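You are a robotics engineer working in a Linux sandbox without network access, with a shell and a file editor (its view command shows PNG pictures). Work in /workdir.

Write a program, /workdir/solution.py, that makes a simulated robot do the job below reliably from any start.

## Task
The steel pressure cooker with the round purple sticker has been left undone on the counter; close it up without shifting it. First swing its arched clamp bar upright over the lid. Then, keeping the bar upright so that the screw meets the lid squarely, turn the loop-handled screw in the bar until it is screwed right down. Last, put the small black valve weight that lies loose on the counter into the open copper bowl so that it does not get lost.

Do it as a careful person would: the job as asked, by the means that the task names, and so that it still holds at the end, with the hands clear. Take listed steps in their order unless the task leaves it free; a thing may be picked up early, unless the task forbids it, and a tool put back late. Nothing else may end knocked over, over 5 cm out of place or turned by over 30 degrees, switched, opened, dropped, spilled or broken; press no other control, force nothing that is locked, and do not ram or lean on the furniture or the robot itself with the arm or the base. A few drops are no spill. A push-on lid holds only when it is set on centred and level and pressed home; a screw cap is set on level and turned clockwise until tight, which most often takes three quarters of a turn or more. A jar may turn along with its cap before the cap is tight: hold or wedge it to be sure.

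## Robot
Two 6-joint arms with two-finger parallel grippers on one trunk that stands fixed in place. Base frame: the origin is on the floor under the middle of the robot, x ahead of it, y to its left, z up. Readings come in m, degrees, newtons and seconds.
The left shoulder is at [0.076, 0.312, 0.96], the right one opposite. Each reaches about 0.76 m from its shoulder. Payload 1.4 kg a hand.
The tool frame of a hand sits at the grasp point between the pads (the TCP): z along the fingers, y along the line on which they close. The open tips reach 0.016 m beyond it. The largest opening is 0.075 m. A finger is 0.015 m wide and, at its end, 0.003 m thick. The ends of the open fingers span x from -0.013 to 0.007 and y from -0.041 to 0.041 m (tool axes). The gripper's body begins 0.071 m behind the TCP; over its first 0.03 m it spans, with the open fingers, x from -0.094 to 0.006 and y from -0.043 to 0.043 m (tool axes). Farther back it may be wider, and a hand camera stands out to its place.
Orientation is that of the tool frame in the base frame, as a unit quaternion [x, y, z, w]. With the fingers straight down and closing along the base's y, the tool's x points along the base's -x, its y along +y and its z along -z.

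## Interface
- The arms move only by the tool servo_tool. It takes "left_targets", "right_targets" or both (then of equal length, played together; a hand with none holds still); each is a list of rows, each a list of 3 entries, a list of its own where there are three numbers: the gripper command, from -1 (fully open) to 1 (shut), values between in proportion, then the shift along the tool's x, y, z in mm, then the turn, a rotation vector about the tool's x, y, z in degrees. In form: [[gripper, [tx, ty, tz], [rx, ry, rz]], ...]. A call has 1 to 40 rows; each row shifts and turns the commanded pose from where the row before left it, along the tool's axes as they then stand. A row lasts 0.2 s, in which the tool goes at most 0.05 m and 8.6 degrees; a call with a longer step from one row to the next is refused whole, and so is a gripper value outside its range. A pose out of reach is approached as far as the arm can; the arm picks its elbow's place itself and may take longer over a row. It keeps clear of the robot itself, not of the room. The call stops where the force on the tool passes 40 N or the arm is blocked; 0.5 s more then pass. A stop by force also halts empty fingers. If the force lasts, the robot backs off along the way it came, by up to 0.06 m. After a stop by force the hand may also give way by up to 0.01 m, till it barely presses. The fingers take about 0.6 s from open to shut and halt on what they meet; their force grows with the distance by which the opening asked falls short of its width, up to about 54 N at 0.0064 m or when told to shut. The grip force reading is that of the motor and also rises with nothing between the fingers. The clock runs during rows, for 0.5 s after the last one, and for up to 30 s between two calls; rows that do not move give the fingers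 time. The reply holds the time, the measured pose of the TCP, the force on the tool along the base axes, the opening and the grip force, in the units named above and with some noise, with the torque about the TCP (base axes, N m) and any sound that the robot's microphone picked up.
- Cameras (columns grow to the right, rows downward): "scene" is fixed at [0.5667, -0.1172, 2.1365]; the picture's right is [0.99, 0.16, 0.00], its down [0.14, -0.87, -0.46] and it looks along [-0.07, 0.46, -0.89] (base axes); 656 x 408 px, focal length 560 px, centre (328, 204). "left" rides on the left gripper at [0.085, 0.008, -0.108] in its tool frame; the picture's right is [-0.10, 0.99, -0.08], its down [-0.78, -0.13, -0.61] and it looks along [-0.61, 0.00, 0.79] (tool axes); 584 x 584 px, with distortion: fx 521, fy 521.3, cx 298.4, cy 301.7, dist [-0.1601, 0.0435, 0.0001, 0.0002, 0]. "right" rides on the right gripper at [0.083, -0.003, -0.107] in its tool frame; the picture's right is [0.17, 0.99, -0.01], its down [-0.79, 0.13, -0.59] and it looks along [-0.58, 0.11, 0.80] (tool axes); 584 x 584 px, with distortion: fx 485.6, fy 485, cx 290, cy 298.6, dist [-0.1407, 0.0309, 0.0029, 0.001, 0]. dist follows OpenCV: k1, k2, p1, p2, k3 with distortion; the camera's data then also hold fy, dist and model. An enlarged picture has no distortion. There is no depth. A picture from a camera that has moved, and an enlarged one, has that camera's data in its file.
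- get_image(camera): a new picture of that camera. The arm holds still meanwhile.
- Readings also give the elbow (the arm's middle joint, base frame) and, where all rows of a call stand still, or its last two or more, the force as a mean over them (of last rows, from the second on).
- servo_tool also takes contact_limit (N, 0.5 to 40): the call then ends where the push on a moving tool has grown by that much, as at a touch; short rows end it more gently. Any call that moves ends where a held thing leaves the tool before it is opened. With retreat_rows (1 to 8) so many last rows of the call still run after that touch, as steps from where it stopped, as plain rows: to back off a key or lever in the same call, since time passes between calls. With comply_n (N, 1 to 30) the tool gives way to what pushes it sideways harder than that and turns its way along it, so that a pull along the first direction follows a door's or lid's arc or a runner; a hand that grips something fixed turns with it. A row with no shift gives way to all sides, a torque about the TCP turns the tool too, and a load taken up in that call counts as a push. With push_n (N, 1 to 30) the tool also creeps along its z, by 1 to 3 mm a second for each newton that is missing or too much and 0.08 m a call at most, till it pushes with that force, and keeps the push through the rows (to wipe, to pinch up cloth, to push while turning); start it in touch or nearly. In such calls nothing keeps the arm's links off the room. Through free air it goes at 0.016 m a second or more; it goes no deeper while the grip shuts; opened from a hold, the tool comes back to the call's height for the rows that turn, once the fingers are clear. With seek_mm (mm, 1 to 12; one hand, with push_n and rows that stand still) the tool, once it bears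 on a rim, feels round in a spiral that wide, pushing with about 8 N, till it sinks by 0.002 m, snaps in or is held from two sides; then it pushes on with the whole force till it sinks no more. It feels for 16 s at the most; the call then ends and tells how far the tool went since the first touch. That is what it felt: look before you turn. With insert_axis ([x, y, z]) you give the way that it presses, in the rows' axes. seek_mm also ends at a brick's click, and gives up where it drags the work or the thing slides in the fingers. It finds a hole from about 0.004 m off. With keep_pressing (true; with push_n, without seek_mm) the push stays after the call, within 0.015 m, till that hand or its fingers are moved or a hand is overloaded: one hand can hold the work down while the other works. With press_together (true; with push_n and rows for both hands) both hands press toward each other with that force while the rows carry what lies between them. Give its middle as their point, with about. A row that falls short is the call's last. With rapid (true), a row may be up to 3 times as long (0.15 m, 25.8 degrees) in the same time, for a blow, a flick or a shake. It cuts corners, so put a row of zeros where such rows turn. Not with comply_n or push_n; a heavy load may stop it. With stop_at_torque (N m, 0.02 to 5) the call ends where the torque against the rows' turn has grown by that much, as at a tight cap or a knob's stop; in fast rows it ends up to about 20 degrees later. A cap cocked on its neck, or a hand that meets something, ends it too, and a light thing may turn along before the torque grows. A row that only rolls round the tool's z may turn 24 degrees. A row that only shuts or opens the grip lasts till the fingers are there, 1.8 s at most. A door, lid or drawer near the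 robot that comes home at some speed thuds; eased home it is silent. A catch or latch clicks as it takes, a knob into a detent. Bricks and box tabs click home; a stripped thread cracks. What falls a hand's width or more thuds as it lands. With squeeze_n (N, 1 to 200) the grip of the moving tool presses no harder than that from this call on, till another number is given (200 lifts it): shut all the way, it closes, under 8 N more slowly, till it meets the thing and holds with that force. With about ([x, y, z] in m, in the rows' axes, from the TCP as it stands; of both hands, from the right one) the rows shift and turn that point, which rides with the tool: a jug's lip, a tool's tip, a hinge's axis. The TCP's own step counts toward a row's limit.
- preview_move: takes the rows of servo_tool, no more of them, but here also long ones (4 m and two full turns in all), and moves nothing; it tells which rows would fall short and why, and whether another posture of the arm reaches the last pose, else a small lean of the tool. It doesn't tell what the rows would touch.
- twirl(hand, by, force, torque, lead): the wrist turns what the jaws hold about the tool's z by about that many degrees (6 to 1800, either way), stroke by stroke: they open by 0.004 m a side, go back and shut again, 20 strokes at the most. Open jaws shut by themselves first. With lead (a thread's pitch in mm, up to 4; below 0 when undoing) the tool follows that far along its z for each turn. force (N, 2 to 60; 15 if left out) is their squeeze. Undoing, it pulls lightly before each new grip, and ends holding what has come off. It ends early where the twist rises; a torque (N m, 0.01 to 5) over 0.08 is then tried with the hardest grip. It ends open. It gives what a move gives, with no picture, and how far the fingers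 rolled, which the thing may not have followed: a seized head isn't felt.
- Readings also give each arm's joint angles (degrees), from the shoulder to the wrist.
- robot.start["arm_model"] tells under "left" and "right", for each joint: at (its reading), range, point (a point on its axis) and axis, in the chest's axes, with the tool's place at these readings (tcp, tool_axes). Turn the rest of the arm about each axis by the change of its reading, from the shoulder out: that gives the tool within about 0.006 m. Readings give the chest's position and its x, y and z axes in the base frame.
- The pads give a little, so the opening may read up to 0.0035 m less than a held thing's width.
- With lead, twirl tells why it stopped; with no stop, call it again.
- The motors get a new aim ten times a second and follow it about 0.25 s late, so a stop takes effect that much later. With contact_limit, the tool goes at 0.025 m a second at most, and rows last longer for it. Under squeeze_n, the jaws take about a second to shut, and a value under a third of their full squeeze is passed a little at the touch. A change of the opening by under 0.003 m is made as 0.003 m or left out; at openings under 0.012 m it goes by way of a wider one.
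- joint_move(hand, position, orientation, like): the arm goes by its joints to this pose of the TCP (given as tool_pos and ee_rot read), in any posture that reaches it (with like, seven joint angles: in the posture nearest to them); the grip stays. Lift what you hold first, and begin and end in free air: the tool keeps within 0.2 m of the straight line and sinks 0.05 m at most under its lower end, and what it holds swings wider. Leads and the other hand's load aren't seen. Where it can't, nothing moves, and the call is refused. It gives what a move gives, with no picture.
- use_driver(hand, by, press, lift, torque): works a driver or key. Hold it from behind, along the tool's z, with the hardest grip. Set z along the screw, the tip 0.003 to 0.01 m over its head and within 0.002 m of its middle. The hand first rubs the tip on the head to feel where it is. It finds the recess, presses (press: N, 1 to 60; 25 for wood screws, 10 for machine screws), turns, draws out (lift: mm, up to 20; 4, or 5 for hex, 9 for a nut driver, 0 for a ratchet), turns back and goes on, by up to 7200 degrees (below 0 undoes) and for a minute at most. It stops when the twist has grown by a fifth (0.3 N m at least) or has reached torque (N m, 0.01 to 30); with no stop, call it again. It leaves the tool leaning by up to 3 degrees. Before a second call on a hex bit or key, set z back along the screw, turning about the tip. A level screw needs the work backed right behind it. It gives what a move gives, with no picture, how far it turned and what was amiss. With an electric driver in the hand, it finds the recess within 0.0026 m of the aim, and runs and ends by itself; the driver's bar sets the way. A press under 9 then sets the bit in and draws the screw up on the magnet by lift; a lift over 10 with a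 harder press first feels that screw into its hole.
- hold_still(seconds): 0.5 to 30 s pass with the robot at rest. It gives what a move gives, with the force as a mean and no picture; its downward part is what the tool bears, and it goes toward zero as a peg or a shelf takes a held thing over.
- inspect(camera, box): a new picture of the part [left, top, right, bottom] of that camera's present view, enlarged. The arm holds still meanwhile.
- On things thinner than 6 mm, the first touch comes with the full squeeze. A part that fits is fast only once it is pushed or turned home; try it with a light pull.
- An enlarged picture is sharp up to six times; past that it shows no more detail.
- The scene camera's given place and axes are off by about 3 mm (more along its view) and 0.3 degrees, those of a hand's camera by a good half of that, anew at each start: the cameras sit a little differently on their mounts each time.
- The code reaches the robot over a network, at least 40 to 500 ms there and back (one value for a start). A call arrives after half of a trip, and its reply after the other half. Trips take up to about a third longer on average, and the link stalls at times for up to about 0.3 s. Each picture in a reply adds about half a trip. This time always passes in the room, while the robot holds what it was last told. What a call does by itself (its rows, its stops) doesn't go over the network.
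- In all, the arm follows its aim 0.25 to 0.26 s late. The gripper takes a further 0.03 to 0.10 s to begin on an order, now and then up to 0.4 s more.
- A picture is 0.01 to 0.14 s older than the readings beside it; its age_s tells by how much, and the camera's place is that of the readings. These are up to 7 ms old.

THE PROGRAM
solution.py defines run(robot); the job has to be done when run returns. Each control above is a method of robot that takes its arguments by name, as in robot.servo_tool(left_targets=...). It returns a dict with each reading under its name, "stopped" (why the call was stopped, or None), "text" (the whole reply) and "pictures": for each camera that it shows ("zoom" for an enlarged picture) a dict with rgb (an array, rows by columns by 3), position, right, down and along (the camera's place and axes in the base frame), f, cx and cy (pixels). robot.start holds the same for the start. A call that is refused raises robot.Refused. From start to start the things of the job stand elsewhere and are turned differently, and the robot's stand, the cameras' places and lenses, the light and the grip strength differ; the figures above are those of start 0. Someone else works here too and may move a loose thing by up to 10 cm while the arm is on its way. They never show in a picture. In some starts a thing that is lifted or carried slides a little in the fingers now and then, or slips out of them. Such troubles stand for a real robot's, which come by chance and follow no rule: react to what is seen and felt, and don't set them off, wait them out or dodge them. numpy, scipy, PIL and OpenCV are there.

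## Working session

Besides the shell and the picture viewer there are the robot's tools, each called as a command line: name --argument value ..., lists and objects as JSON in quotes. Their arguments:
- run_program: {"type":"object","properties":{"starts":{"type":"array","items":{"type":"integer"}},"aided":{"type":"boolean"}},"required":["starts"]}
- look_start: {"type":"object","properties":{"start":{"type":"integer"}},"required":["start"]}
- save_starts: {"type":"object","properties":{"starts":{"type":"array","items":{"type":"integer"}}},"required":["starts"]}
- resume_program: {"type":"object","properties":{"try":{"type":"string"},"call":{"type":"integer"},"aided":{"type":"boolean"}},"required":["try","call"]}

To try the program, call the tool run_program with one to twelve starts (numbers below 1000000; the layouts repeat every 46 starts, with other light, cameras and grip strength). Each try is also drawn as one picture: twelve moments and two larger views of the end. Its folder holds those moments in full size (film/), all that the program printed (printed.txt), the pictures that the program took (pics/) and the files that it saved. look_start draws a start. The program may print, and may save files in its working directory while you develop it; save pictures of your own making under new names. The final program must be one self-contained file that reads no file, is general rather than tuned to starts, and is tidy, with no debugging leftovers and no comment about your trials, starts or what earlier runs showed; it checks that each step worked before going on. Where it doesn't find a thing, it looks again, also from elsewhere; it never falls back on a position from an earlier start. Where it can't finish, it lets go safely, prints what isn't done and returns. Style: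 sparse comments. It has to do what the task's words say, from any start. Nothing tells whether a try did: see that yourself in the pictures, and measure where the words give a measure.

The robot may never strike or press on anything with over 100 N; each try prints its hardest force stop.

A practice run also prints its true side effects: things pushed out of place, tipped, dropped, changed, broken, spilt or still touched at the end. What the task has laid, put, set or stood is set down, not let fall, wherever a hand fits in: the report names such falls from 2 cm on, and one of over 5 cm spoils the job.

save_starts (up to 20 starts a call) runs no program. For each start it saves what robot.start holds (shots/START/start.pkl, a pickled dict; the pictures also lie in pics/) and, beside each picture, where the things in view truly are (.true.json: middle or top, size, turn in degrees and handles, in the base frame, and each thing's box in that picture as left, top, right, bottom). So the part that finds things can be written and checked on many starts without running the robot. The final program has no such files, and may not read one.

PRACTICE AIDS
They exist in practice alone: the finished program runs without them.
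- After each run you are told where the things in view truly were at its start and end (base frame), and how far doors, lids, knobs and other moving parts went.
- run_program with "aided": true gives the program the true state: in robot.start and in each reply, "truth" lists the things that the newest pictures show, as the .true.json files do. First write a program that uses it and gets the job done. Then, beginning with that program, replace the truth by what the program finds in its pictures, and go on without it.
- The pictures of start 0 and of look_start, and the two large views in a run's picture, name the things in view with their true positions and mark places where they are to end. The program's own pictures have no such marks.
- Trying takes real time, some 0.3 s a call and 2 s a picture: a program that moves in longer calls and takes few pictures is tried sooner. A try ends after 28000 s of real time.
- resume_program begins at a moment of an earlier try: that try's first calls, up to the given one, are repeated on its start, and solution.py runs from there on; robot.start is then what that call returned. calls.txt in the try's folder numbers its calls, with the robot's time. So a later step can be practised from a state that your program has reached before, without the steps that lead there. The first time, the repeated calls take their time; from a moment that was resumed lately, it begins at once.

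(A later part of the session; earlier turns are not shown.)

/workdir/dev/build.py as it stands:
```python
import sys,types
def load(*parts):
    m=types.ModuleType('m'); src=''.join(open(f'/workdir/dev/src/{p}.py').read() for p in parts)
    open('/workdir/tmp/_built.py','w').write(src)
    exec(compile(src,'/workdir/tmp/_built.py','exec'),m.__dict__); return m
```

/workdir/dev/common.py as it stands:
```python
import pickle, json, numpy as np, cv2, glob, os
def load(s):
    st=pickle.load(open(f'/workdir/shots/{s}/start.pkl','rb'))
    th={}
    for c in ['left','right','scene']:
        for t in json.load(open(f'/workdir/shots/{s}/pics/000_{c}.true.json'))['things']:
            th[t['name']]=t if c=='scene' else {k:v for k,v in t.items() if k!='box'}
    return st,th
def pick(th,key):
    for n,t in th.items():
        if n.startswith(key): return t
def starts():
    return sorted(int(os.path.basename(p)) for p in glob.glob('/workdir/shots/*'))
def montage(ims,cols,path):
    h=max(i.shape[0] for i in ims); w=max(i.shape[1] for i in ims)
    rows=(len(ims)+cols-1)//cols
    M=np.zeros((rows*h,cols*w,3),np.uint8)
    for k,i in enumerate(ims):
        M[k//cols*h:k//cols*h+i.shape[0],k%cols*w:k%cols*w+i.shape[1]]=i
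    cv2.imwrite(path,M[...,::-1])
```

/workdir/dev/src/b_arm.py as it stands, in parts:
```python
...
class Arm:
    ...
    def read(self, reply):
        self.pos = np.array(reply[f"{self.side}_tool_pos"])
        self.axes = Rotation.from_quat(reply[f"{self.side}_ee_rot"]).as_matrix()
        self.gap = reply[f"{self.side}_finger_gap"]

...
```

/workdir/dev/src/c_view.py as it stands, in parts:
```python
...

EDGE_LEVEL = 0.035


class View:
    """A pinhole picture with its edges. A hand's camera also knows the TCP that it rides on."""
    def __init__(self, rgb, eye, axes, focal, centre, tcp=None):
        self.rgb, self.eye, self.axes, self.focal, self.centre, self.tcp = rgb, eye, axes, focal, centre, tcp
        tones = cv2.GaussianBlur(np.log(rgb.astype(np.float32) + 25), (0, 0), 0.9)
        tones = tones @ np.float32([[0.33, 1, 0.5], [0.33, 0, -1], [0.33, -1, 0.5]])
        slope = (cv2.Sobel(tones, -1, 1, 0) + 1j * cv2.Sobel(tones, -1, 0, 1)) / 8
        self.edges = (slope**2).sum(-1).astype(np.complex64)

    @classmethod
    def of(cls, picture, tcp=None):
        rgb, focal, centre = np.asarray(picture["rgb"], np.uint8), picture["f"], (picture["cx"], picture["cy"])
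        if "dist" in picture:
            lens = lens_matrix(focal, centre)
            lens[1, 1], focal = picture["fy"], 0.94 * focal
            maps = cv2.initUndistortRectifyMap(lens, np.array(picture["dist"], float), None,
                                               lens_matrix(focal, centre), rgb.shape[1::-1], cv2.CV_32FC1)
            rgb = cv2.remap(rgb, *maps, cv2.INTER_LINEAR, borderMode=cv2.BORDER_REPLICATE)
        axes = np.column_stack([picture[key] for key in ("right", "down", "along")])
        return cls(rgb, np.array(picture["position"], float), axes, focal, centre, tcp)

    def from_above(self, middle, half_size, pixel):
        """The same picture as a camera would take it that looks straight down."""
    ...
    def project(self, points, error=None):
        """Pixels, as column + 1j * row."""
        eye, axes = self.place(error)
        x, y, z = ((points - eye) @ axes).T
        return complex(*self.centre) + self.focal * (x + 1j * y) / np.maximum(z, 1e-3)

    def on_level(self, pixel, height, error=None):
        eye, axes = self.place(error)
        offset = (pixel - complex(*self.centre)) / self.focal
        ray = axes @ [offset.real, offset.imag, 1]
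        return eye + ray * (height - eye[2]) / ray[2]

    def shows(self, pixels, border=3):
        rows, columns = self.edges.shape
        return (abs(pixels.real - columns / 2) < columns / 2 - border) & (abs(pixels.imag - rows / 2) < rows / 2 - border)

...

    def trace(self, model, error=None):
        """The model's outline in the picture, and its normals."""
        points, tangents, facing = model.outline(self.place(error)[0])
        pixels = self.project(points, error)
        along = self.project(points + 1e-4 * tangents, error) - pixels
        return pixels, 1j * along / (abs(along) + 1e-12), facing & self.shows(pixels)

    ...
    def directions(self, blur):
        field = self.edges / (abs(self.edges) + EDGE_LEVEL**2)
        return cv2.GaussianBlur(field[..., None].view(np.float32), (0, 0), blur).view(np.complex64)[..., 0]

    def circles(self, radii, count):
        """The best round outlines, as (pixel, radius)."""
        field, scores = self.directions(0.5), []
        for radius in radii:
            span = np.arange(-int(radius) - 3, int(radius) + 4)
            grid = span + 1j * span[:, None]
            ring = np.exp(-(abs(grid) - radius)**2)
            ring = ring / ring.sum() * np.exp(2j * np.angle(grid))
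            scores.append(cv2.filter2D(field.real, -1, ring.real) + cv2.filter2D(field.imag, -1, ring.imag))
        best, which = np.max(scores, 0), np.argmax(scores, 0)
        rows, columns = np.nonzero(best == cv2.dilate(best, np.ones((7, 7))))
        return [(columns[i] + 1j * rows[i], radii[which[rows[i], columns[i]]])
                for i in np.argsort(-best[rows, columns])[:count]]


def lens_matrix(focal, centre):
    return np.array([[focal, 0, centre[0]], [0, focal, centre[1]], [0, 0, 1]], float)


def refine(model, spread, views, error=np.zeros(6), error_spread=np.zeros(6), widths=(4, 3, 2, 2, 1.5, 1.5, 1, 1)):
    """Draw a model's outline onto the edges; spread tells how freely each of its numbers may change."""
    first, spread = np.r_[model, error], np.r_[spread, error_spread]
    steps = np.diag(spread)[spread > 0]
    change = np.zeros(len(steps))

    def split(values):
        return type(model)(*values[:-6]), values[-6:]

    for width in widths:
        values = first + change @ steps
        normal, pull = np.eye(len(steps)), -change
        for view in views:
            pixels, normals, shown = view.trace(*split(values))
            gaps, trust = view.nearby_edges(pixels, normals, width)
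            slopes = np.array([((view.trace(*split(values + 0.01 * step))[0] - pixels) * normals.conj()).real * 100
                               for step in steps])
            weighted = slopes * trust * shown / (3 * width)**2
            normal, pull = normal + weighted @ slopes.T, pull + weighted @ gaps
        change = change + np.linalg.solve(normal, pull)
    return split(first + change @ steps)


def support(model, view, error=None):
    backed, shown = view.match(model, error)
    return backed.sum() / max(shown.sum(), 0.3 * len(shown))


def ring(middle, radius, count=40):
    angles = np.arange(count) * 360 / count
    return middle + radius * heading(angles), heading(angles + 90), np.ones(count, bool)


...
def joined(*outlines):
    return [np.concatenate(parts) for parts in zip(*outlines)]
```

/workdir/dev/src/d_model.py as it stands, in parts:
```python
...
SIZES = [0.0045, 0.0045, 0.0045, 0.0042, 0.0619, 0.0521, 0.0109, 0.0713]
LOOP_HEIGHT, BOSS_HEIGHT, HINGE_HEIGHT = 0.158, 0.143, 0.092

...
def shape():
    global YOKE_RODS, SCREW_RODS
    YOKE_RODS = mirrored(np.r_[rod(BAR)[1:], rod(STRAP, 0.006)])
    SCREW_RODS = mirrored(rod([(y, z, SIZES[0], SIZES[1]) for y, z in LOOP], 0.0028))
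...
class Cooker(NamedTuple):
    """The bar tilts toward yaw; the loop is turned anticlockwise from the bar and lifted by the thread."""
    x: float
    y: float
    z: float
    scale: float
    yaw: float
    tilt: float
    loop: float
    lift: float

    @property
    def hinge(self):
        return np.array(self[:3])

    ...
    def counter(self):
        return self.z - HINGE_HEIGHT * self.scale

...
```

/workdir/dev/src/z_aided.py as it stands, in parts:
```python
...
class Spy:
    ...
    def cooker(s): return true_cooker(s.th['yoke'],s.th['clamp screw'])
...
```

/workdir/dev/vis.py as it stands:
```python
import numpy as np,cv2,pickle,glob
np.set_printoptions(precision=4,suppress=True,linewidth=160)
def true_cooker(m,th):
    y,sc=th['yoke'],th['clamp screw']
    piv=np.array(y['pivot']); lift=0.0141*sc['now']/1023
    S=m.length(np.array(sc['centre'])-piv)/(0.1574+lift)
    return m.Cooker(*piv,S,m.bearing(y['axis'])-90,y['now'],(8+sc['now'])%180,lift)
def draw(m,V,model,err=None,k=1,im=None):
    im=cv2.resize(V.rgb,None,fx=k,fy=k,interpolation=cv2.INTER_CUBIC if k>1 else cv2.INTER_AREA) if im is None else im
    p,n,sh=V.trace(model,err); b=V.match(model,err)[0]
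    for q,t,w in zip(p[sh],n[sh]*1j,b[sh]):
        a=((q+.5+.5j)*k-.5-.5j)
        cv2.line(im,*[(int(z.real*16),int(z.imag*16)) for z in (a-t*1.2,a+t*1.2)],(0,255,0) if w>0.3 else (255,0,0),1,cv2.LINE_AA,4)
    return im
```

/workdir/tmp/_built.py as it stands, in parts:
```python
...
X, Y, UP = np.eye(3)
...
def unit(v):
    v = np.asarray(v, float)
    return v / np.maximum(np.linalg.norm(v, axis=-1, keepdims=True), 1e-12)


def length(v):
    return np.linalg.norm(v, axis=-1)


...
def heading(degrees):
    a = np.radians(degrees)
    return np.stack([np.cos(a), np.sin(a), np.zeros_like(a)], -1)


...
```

```bash
cd /workdir/dev; cat > t6.py <<'E'
from vis import *
for s in (9,15):
    L=pickle.load(open(f'../runs/013_start{s}/log.pkl','rb'))
    Q=np.array([l[0] for l in L]); M=np.array([l[1] for l in L]); J=np.array([l[2] for l in L])[:,[0,1,3,4,5,6]]
    print(s,'ik-reading',(M-J)[1:47].mean(0).round(2),(M-J)[1:47].std(0).round(2))
    for b in range(3):
        i=np.arange(2+23*b,24+23*b); dq=Q[i]-Q[i-1]; e=M[i]-Q[i]
        txt=''
        for j in range(6):
            up=dq[:,j]>0.9; dn=dq[:,j]<-0.9
            txt+=' | %+.2f(%.2f) %+.2f(%.2f)'%(e[up,j].mean(),e[up,j].std(),e[dn,j].mean(),e[dn,j].std())
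        E=np.array([L[k][4]-L[k][3] for k in i])*1000
        print(txt,E.mean(0).round(1),E.std(0).round(1))
E
python3 t6.py
```

```text
9 ik-reading [-0.01  0.   -0.01 -0.   -0.02  0.  ] [0.07 0.06 0.11 0.1  0.1  0.06]
 | -0.09(0.34) +0.29(0.20) | -0.13(0.15) +0.22(0.09) | -0.19(0.13) +0.55(0.19) | -0.45(0.21) +0.46(0.21) | -0.36(0.36) +0.32(0.37) | -0.28(0.02) +0.24(0.22) [ 0.4  0.1 -0.6] [1.1 0.7 2.8]
 | -0.13(0.19) +0.23(0.08) | -0.38(0.21) +0.46(0.22) | -0.56(0.22) -0.09(0.27) | -0.23(0.50) +0.64(0.37) | -0.32(0.20) +0.34(0.28) | -0.28(0.14) +0.32(0.11) [-0.5  0.   0.3] [2.7 1.4 2.8]
 | -0.09(0.13) +0.14(0.12) | +0.82(0.45) +1.02(0.33) | -1.56(0.52) -0.91(0.71) | +0.83(0.41) +0.95(0.56) | -0.27(0.19) +0.32(0.17) | -0.31(0.16) +0.25(0.10) [ 1.6  0.8 -0.6] [1.9 1.9 2.1]
15 ik-reading [ 0.01  0.01 -0.01  0.01  0.01  0.01] [0.09 0.06 0.11 0.09 0.13 0.06]
 | -0.05(0.22) +0.31(0.23) | -0.05(0.16) +0.25(0.21) | -0.37(0.16) +0.35(0.17) | -0.42(0.13) +0.46(0.22) | -0.17(0.17) +0.37(0.28) | -0.33(0.12) +0.21(0.14) [ 0.3 -0.  -0.1] [1.3 0.6 3. ]
 | -0.16(0.13) +0.18(0.05) | -0.26(0.21) +0.50(0.33) | -0.04(0.19) +0.27(0.37) | -0.21(0.39) +0.45(0.35) | -0.26(0.24) +0.31(0.24) | -0.32(0.07) +0.26(0.13) [ 0.3  0.5 -0.2] [2.8 1.6 3.1]
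 | -0.12(0.05) +0.36(0.14) | +0.32(0.38) +0.54(0.82) | -1.30(1.17) -0.53(0.83) | +0.17(0.89) +0.98(0.48) | -0.30(0.14) +0.36(0.08) | -0.36(0.06) +0.16(0.06) [ 1.3 -1.  -1. ] [2.  1.4 1.6]
```

```bash
cd /workdir/dev
cat > t7.py <<'E'
from vis import *
from common import *
ims=[]
for s in (9,14,15,44):
    D=pickle.load(open(f'../runs/012_start{s}/data.pkl','rb'))
    d=[d for d in D if d['tag']=='weight'][0]; ims.append(cv2.resize(d['cam']['rgb'][104:304,228:428],(300,300),interpolation=cv2.INTER_CUBIC))
for s in (9,14,15,44):
    D=pickle.load(open(f'../runs/012_start{s}/data.pkl','rb'))
    d=[d for d in D if d['tag']=='bowl'][0]; ims.append(cv2.resize(d['cam']['rgb'][:,124:532],(300,300),interpolation=cv2.INTER_AREA))
n=0;R=[]
for s in starts():
    st,th=load(s); w=pick(th,'pressure cooker valve'); b=pick(th,'copper'); z=w['foot_top_z'][0]; y=pick(th,'yoke'); sc=pick(th,'clamp screw')
    S=np.linalg.norm(np.array(sc['centre'])-y['pivot'])/0.1715
    R.append([z/S,(y['pivot'][2]-z)/S,w['size'][0]/S,w['size'][2]/S,b['size'][0]/S,b['size'][1]/S,b['size'][2]/S])
    for c in ('left','right'):
        for t in json.load(open(f'/workdir/shots/{s}/pics/000_{c}.true.json'))['things']:
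            if t['name'].startswith('pressure cooker valve') and n<4:
                l,tp,r,bt=t['box']; k=int((r-l)*0.9); u,v=int(l+r)//2,int(tp+bt)//2
                if v-k>0 and u-k>0 and u+k<584: ims.append(cv2.resize(st['pictures'][c]['rgb'][v-k:v+k,u-k:u+k],(300,300),interpolation=cv2.INTER_CUBIC)); n+=1; print(s,c)
R=np.array(R); print(R.mean(0),R.std(0),R.min(0),R.max(0),sep='\n')
montage(ims,4,'../tmp/a.png')
E
python3 t7.py
```

```text
0 leftTraceback (most recent call last):
  File "/workdir/dev/t7.py", line 18, in <module>
    l,tp,r,bt=t['box']; k=int((r-l)*0.9); u,v=int(l+r)//2,int(tp+bt)//2
              ~^^^^^^^
KeyError: 'box'
```

View /workdir/tmp/a.png

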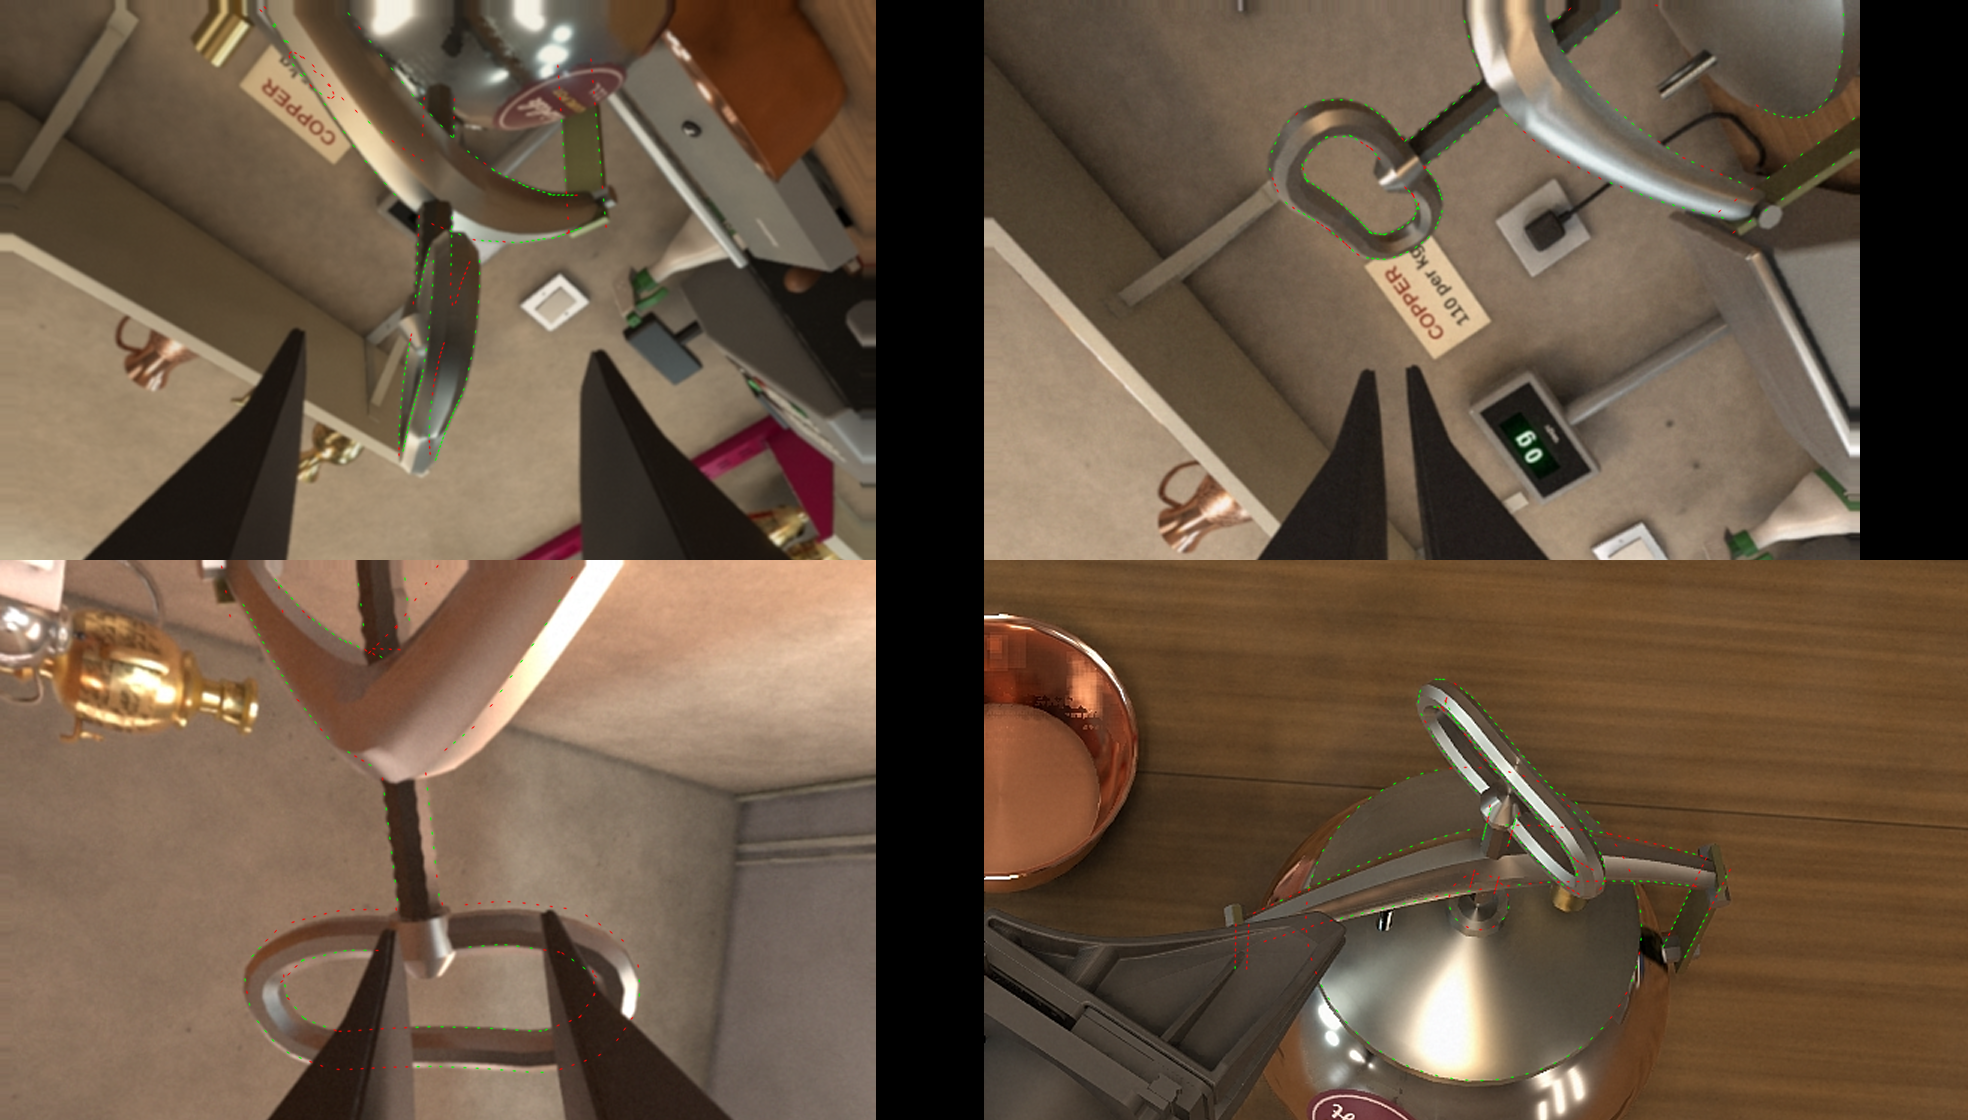

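```bash
cd /workdir/dev; sed -i "s/and n<4:/and n<4 and 'box' in t:/" t7.py; rm ../tmp/a.png; python3 t7.py
```

```text
0 left
26 left
46 left
53 left
[0.8993 0.0924 0.021  0.019  0.1199 0.114  0.05  ]
[0.0068 0.0005 0.0003 0.0003 0.0004 0.0004 0.0003]
[0.8878 0.0913 0.0205 0.0184 0.1192 0.1132 0.0495]
[0.911  0.0934 0.0215 0.0195 0.1206 0.1148 0.0506]
```

View /workdir/tmp/a.png

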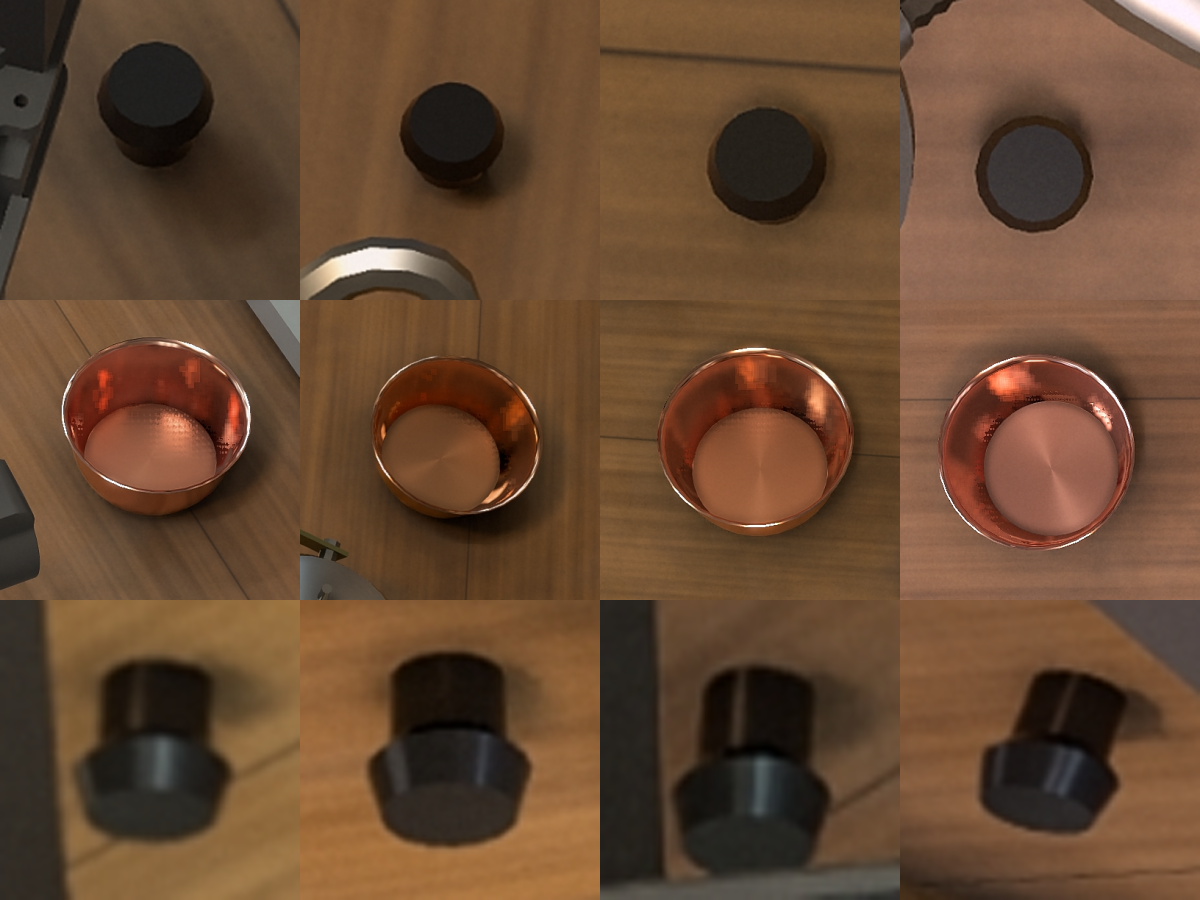

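```bash
cd /workdir/dev; python3 - <<'E'
s=open('src/c_view.py').read()
s=s.replace('''        self.edges = (slope**2).sum(-1).astype(np.complex64)
''','''        self.edges = (slope**2).sum(-1).astype(np.complex64)
        self.clear = np.pad(np.ones(np.subtract(self.edges.shape, 6), bool), 3)
''')
a=s.index('        if "dist" in picture:'); b=s.index('        axes = np.column_stack([picture')
s=s[:a]+'''        if "dist" in picture:
            lens = lens_matrix(focal, centre)
            lens[1, 1], focal, centre = picture["fy"], 0.65 * focal, 0.7 * np.array(centre)
            maps = cv2.initUndistortRectifyMap(lens, np.array(picture["dist"], float), None, lens_matrix(focal, centre),
                                               [int(0.7 * n) for n in rgb.shape[1::-1]], cv2.CV_32FC1)
            rgb = cv2.remap(cv2.GaussianBlur(rgb, (0, 0), 0.6), *maps, cv2.INTER_LINEAR, borderMode=cv2.BORDER_REPLICATE)
'''+s[b:]
a=s.index('    def shows('); b=s.index('    def trace(')
s=s[:a]+'''    def at(self, image, pixels):
        rows, columns = self.clear.shape
        return image[np.int32(np.clip(pixels.imag + 0.5, 0, rows - 1)), np.int32(np.clip(pixels.real + 0.5, 0, columns - 1))]

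    def hide(self, points):
        pixels, mask = self.project(points), np.zeros(self.clear.shape, np.uint8)
        cv2.fillConvexPoly(mask, cv2.convexHull(np.int32(np.clip(np.c_[pixels.real, pixels.imag], -9e3, 9e3))), 1)
        self.clear &= cv2.dilate(mask, np.ones((11, 11))) == 0
        self.edges *= self.clear

'''+s[b:]
s=s.replace("facing & self.shows(pixels)","facing & self.at(self.clear, pixels)")
s=s.replace('''    def circles(self''','''    def best_shift(self, field, model, error, reach):
        """The shift in the picture, within reach pixels, that lays the outline along the most edges."""
        pixels, normals, shown = self.trace(model, error)
        padded, size = np.pad(field, reach), 2 * reach + 1
        score = np.zeros((reach + 1, reach + 1))
        for pixel, normal in zip(np.round(pixels[shown]), normals[shown].astype(np.complex64)):
            row, column = int(pixel.imag), int(pixel.real)
            score += (padded[row:row + size:2, column:column + size:2] / normal**2).real
        row, column = np.unravel_index(score.argmax(), score.shape)
        return score.max(), complex(2 * column - reach, 2 * row - reach)

    def circles(self''')
a=s.index('def refine('); b=s.index('    def split(')
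s=s[:a]+'''def refine(model, spread, views, error=NO_ERROR, error_spread=NO_ERROR, likely_error=NO_ERROR):
    """Draw a model's outline onto the edges; the spreads tell how freely each number may change."""
    first, spread = np.r_[model, likely_error], np.r_[spread, error_spread]
    steps = np.diag(spread)[spread > 0]
    change = (np.r_[model, error] - first)[spread > 0] / spread[spread > 0]

'''+s[b:]
s=s.replace("for width in widths:","for width in (3, 2.5, 2, 2, 1.5, 1.5, 1, 1):")
s=s.replace("EDGE_LEVEL = 0.035\n","EDGE_LEVEL = 0.035\nNO_ERROR = np.zeros(6)\nERROR_SPREAD = np.array([0.009, 0.009, 0.009, 2.2, 2.2, 2.2])\n")
s=s.replace('''def ring(''','''def best_fit(models, spread, view, reach, keep=3):
    """The best of these guesses, each slid over the fixed camera's picture."""
    field, ranked = view.directions(1.5), []
    for model in models:
        score, shift = view.best_shift(field, model, None, reach)
        middle = model.middle
        x, y, _ = view.on_level(view.project(middle) + shift, middle[2]) - middle
        ranked.append((score, model._replace(x=model.x + x, y=model.y + y)))
    fits = [refine(model, spread, [view])[0] for _, model in sorted(ranked)[-keep:]]
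    return max(fits, key=lambda model: support(model, view))


def hand_error(model, view, likely, spread):
    """How far the hand's readings are off, from where its camera sees a thing whose place is known."""
    field, ranked = view.directions(1.5), []
    depth = (model.middle - view.eye) @ view.axes[:, 2]
    for draw in np.random.default_rng(0).normal(size=(60, 6)):
        error = likely + draw * spread
        for stage in range(2):
            if stage == 0:
                shift = view.project(model.middle, likely) - view.project(model.middle, error)
            else:
                score, shift = view.best_shift(field, model, error, int(3.5 * spread[0] * view.focal / depth))
            error[:3] -= view.axes @ [shift.real, shift.imag, 0] * depth / view.focal
        ranked.append((score, tuple(error)))
    guesses = [likely] + [error for _, error in sorted(ranked)[-8:]]
    fits = [refine(model, np.zeros(len(model)), [view], error, spread, likely)[1] for error in guesses]
    return max(fits, key=lambda error: support(model, view, error) - 0.002 * length((error - likely) / spread)**2)


def ring(''')
open('src/c_view.py','w').write(s)

s=open('src/d_model.py').read()
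s=s.replace("    z: float\n","    rise: float\n").replace("return np.array(self[:3])","return np.array([self.x, self.y, self.counter + HINGE_HEIGHT * self.scale])")
s=s.replace("return self.z - HINGE_HEIGHT * self.scale","""return COUNTER_HEIGHT * self.scale + self.rise

    @property
    def middle(self):
        return self.point(0.13, self.tilt)""").replace("LOOP_HEIGHT, BOSS_HEIGHT, HINGE_HEIGHT = 0.158, 0.143, 0.092","LOOP_HEIGHT, BOSS_HEIGHT, HINGE_HEIGHT, COUNTER_HEIGHT = 0.158, 0.144, 0.0924, 0.9")
s+='''def through_disc(points, eye, middle, radius):
    crossing = points + (eye - points) * ((middle[2] - points[:, 2]) / (eye[2] - points[:, 2]))[:, None]
    return length(crossing - middle) < radius


class Weight(NamedTuple):
    x: float
    y: float
    floor: float
    scale: float

    def point(self, height):
        return np.array([self.x, self.y, self.floor + height * self.scale])

    @property
    def middle(self):
        return self.point(0.012)

    def outline(self, eye):
        parts = [ring(self.point(0.019), 0.0088 * self.scale, 24)]
        for height, radius, lean in ((0.013, 0.0105, 0.3), (0, 0.0077, 0)):
            points, tangents, _ = ring(self.point(height), radius * self.scale)
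            facing = np.sum((eye - points) * (np.cross(tangents, UP) + lean * UP), axis=1) > 0
            parts.append((points, tangents, facing))
        aside = 0.0077 * self.scale * unit(np.cross(UP, eye - self.middle))
        stem = np.array([self.point(h) + sign * aside for h in np.linspace(0.001, 0.011, 7) for sign in (1, -1)])
        points, tangents, facing = joined(*parts, (stem, np.tile(UP, (14, 1)), np.ones(14, bool)))
        below = points[:, 2] < self.middle[2]
        return points, tangents, facing & ~(below & through_disc(points, eye, self.point(0.013), 0.0105 * self.scale))


class Bowl(NamedTuple):
    """The rim is a little oval, by stretch along x and by shear along the diagonal."""
    x: float
    y: float
    floor: float
    scale: float
    stretch: float = 0.0
    shear: float = 0.0

    @property
    def middle(self):
        return np.array([self.x, self.y, self.floor + 0.049 * self.scale])

    def outline(self, eye):
        base, tangents, _ = ring(self.middle - 0.047 * self.scale * UP, 0.0415 * self.scale, 60)
        points, tangents, facing = joined(ring(self.middle, 0.058 * self.scale, 90),
                                          (base, tangents, through_disc(base, eye, self.middle, 0.054 * self.scale)))
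        oval = np.array([[self.stretch, self.shear, 0], [self.shear, -self.stretch, 0], [0, 0, 0]])
        return points + (points - self.middle) @ oval, tangents, facing


'''
open('src/d_model.py','w').write(s)
s=open('vis.py').read()
s=s.replace("m.Cooker(*piv,S,","m.Cooker(piv[0],piv[1],piv[2]-0.9924*S,S,")
open('vis.py','w').write(s)
E
cat > src/e_find.py <<'E'
# ---------------------------------------------------------------- finding things

WORKPLACE, WORKPLACE_SIZE = (0.58, 0.1), (0.42, 0.95)


def cooker_guesses(scene):
    top = scene.from_above(np.r_[WORKPLACE, 1.04], WORKPLACE_SIZE, 0.002)
    field, lid_height, guesses = top.directions(1), COUNTER_HEIGHT + HINGE_HEIGHT + SIZES[5], []
    for pixel, radius in top.circles(np.arange(24, 39, 0.7), 14):
        scale = radius * top.eye[2] / (top.focal * SIZES[4] + radius * lid_height)
        x, y, _ = top.on_level(pixel, lid_height * scale)
        models = [Cooker(x, y, 0, scale, yaw, tilt, 135, 0.013) for yaw in range(0, 360, 4) for tilt in (70, 0)]
        guesses.append(best_fit(sorted(models, key=lambda m: top.agreement(field, m))[-8:],
                                Cooker(0.01, 0.01, 0, 0.04, 4, 3, 20, 0), top, 4))
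    return sorted(guesses, key=lambda model: -support(model, top))


def bowl_guesses(scene, cooker):
    level = Bowl(*WORKPLACE, cooker.counter, cooker.scale)
    top = scene.from_above(level.middle, WORKPLACE_SIZE, 0.002)
    guesses = []
    for pixel, _ in top.circles(cooker.scale * np.array([28, 29, 30]), 25):
        x, y, _ = top.on_level(pixel, level.middle[2])
        guesses.append(refine(level._replace(x=x, y=y), BOWL_SPREAD, [top])[0])
    return sorted(guesses, key=lambda bowl: -bowl_likeness(bowl, top))


BOWL_SPREAD = Bowl(0.01, 0.01, 0, 0, 0.02, 0.02)


def bowl_likeness(bowl, view):
    wall = np.vstack([ring(bowl.middle, r * bowl.scale)[0] for r in (0.02, 0.035, 0.05)])
    red, green, blue = np.log(view.at(view.rgb, view.project(wall)) + 10.0).T
    return support(bowl, view) * np.clip(np.median(red - green) / 0.4, 0, 1)


def dark_spots(view, floor, scale, error=None):
    """Dark things of the weight's size that stand free on a lighter ground, likeliest first."""
    light = np.log(cv2.GaussianBlur(view.rgb.max(-1).astype(np.float32), (0, 0), 0.6) + 15)
    radius = 0.0105 * scale * view.focal / (view.eye[2] - floor)
    inner = cv2.blur(light, (2 * int(0.5 * radius) + 1,) * 2)
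    around = [np.roll(light, np.int32(np.round(1.9 * radius * heading(a)[:2])), (0, 1)) for a in range(0, 360, 20)]
    depth = np.sort(around, 0)[3] - inner
    rows, columns = np.nonzero((depth == cv2.dilate(depth, np.ones((int(4 * radius),) * 2))) & (depth > 0.08))
    order = np.argsort(-depth[rows, columns])
    return [(depth[rows[i], columns[i]], view.on_level(columns[i] + 1j * rows[i], floor + 0.012 * scale)) for i in order]


E
python3 - <<'E'
s=open('/workdir/dev/src/c_view.py').read()
s=s.replace('''    def best_shift(''','''    def agreement(self, field, model, error=None):
        pixels, normals, shown = self.trace(model, error)
        return (self.at(field, pixels) / normals**2).real @ shown

    def best_shift(''')
open('/workdir/dev/src/c_view.py','w').write(s)
E
cat > t8.py <<'E'
import build,time,sys
from vis import *
from common import *
from multiprocessing import Pool
m=build.load('a_geom','b_arm','c_view','d_model','e_find')
def one(s):
    st,th=load(s); T={k:pick(th,k) for k in ('yoke','clamp screw','pressure cooker valve','copper')}; c0=true_cooker(m,T)
    V=m.View.of(st['pictures']['scene']); t=time.time()
    G=m.cooker_guesses(V); rank=[i for i,g in enumerate(G) if m.length(g.middle-c0.middle)<0.03]
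    c=G[rank[0]] if rank else c0; other=[m.support(g,V) for i,g in enumerate(G) if i not in rank][0]
    B=m.bowl_guesses(V,c); rb=[i for i,g in enumerate(B) if m.length(g.middle[:2]-T['copper']['centre'][:2])<0.02]
    ob=[m.bowl_likeness(g,V) for i,g in enumerate(B) if i not in rb][0]
    top=V.from_above(np.r_[m.WORKPLACE,c.counter],m.WORKPLACE_SIZE,0.002)
    W=m.dark_spots(top,c.counter,c.scale); rw=[i for i,g in enumerate(W) if m.length(g[1][:2]-T['pressure cooker valve']['centre'][:2])<0.02]
    return [s,(rank+[-1])[0],m.support(c,V),other,c.scale-c0.scale,(rb+[-1])[0],m.bowl_likeness(B[(rb+[0])[0]],V),ob,(rw+[-1])[0],W[(rw+[0])[0]][0],[w[0] for i,w in enumerate(W) if i not in rw][0],len(W),time.time()-t]
with Pool(2) as p: R=np.array(p.map(one,starts()))
np.set_printoptions(precision=2)
print(R.min(0),R.mean(0),R.max(0),sep='\n'); print(R[(R[:,1]!=0)|(R[:,5]!=0)|(R[:,8]!=0)])
E
OMP_NUM_THREADS=1 OPENBLAS_NUM_THREADS=1 python3 t8.py
```

```text
[  0.     0.     0.54   0.13  -0.01   0.     0.53   0.03  -1.     0.21   0.69 109.     3.98]
[ 29.5    0.     0.65   0.36   0.     0.     0.73   0.2    8.53   0.79   1.13 173.67   5.57]
[ 59.     0.     0.75   0.5    0.03   0.     0.83   0.39  75.     1.17   1.8  254.     7.41]
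[[  0.     0.     0.72   0.42   0.     0.     0.81   0.11   1.     1.03   1.14 166.     7.41]
 [  2.     0.     0.69   0.4   -0.01   0.     0.77   0.29   3.     0.85   1.05 138.     6.94]
 [  4.     0.     0.67   0.38   0.     0.     0.6    0.18   5.     0.79   1.01 166.     5.35]
 [  5.     0.     0.68   0.3   -0.     0.     0.79   0.26  14.     0.67   0.96 233.     5.47]
 [  6.     0.     0.66   0.48   0.01   0.     0.79   0.39  75.     0.21   1.05 171.     5.83]
 [  7.     0.     0.72   0.43  -0.01   0.     0.81   0.24   3.     0.88   1.16 156.     6.41]
 [  8.     0.     0.58   0.13   0.01   0.     0.68   0.12   2.     0.94   1.   233.     6.94]
 [ 10.     0.     0.61   0.35   0.02   0.     0.66   0.1   27.     0.34   1.33 152.     6.59]
 [ 11.     0.     0.65   0.39   0.01   0.     0.75   0.33  52.     0.23   1.46 160.     7.26]
 [ 12.     0.     0.57   0.21   0.01   0.     0.72   0.23   1.     0.98   1.03 162.     5.2 ]
 [ 13.     0.     0.66   0.38  -0.01   0.     0.82   0.18   4.     0.9    1.03 177.     5.06]
 [ 14.     0.     0.72   0.28  -0.     0.     0.79   0.19   1.     1.01   1.05 149.     6.22]
 [ 15.     0.     0.58   0.37   0.     0.     0.76   0.15   2.     0.9    0.92 109.     6.85]
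 [ 16.     0.     0.69   0.41   0.01   0.     0.53   0.09  47.     0.3    1.02 220.     6.61]
 [ 17.     0.     0.63   0.37   0.01   0.     0.69   0.13   2.     0.94   1.07 193.     6.59]
 [ 18.     0.     0.61   0.35  -0.     0.     0.74   0.35   1.     0.9    0.94 254.     5.99]
 [ 19.     0.     0.75   0.35   0.01   0.     0.79   0.31   1.     0.9    0.91 156.     5.62]
 [ 20.     0.     0.74   0.4   -0.01   0.     0.82   0.38   3.     1.12   1.24 123.     5.5 ]
 [ 21.     0.     0.67   0.33  -0.01   0.     0.65   0.26   1.     0.78   0.8  155.     5.22]
 [ 22.     0.     0.68   0.36  -0.01   0.     0.74   0.03   3.     0.77   1.15 150.     4.14]
 [ 23.     0.     0.62   0.3   -0.01   0.     0.76   0.14   8.     0.9    1.6  193.     4.11]
 [ 24.     0.     0.64   0.33  -0.     0.     0.78   0.24  -1.     1.17   1.17 176.     6.27]
 [ 25.     0.     0.6    0.47  -0.01   0.     0.82   0.18   2.     0.96   1.08 211.     5.51]
 [ 26.     0.     0.58   0.3    0.01   0.     0.73   0.27   1.     0.89   0.9  236.     5.99]
 [ 28.     0.     0.59   0.37  -0.     0.     0.73   0.23   1.     0.97   1.27 148.     5.93]
 [ 29.     0.     0.63   0.34   0.     0.     0.58   0.06   2.     0.92   1.21 175.     5.3 ]
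 [ 30.     0.     0.69   0.31   0.     0.     0.75   0.18   7.     0.57   0.99 138.     4.05]
 [ 31.     0.     0.63   0.29   0.01   0.     0.76   0.25  33.     0.29   1.38 171.     3.98]
 [ 32.     0.     0.68   0.28  -0.     0.     0.76   0.24  57.     0.24   1.5  184.     5.5 ]
 [ 33.     0.     0.66   0.25   0.01   0.     0.82   0.24  44.     0.25   0.77 143.     3.98]
 [ 35.     0.     0.63   0.33   0.     0.     0.68   0.29   2.     0.77   1.21 152.     5.47]
 [ 36.     0.     0.7    0.42   0.     0.     0.8    0.24   3.     0.93   1.8  121.     4.05]
 [ 37.     0.     0.61   0.36  -0.     0.     0.65   0.15   1.     0.88   0.95 175.     4.27]
 [ 38.     0.     0.69   0.39   0.01   0.     0.57   0.06   6.     0.81   1.29 152.     5.36]
 [ 39.     0.     0.66   0.33   0.     0.     0.67   0.2    3.     0.84   0.99 174.     4.19]
 [ 40.     0.     0.54   0.35  -0.     0.     0.7    0.31   3.     0.83   1.04 234.     4.33]
 [ 41.     0.     0.67   0.5    0.01   0.     0.61   0.14   9.     0.64   1.65 121.     5.86]
 [ 42.     0.     0.68   0.33   0.     0.     0.75   0.25  19.     0.43   1.33 123.     6.08]
 [ 43.     0.     0.71   0.36  -0.     0.     0.82   0.33   2.     1.1    1.21 118.     6.17]
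 [ 44.     0.     0.67   0.4   -0.     0.     0.78   0.1    5.     0.71   1.41 184.     6.29]
 [ 45.     0.     0.69   0.37   0.     0.     0.72   0.19   5.     0.91   1.13 132.     6.04]
 [ 46.     0.     0.67   0.33  -0.     0.     0.74   0.22   2.     0.89   1.49 141.     6.2 ]
 [ 47.     0.     0.63   0.43   0.     0.     0.74   0.12   2.     0.98   1.27 192.     6.29]
 [ 49.     0.     0.59   0.37   0.03   0.     0.72   0.12   6.     0.65   1.59 183.     3.98]
 [ 51.     0.     0.7    0.34  -0.     0.     0.76   0.17  10.     0.79   1.35 227.     4.76]
 [ 52.     0.     0.66   0.34   0.     0.     0.71   0.29   3.     0.94   1.05 243.     4.78]
 [ 53.     0.     0.67   0.32  -0.     0.     0.74   0.16   4.     0.72   1.   142.     5.8 ]
 [ 54.     0.     0.6    0.37   0.     0.     0.65   0.15   2.     0.91   1.05 225.     5.87]
 [ 55.     0.     0.68   0.37   0.     0.     0.83   0.28   3.     0.88   1.16 201.     5.62]
 [ 56.     0.     0.61   0.38   0.03   0.     0.73   0.33  13.     0.53   0.92 184.     6.26]
 [ 57.     0.     0.61   0.43   0.01   0.     0.69   0.15   2.     0.86   1.25 147.     5.38]
 [ 58.     0.     0.63   0.36   0.01   0.     0.71   0.13   2.     0.74   1.13 180.     4.  ]
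 [ 59.     0.     0.65   0.36  -0.01   0.     0.73   0.17   3.     0.94   1.44 169.     4.09]]
```

```bash
cd /workdir/dev; cat > t9.py <<'E'
import build
from vis import *
from common import *
m=build.load('a_geom','b_arm','c_view','d_model','e_find')
ims=[]
for s in starts():
    st,th=load(s); w=pick(th,'pressure cooker valve'); V=m.View.of(st['pictures']['scene'])
    im=V.from_above(np.array(w['centre']),(.04,.04),0.0008).rgb.copy(); cv2.putText(im,str(s),(2,12),0,.4,(255,255,0)); ims.append(im)
montage(ims,12,'../tmp/a.png')
E
python3 t9.py
```

```text
(no output)
```

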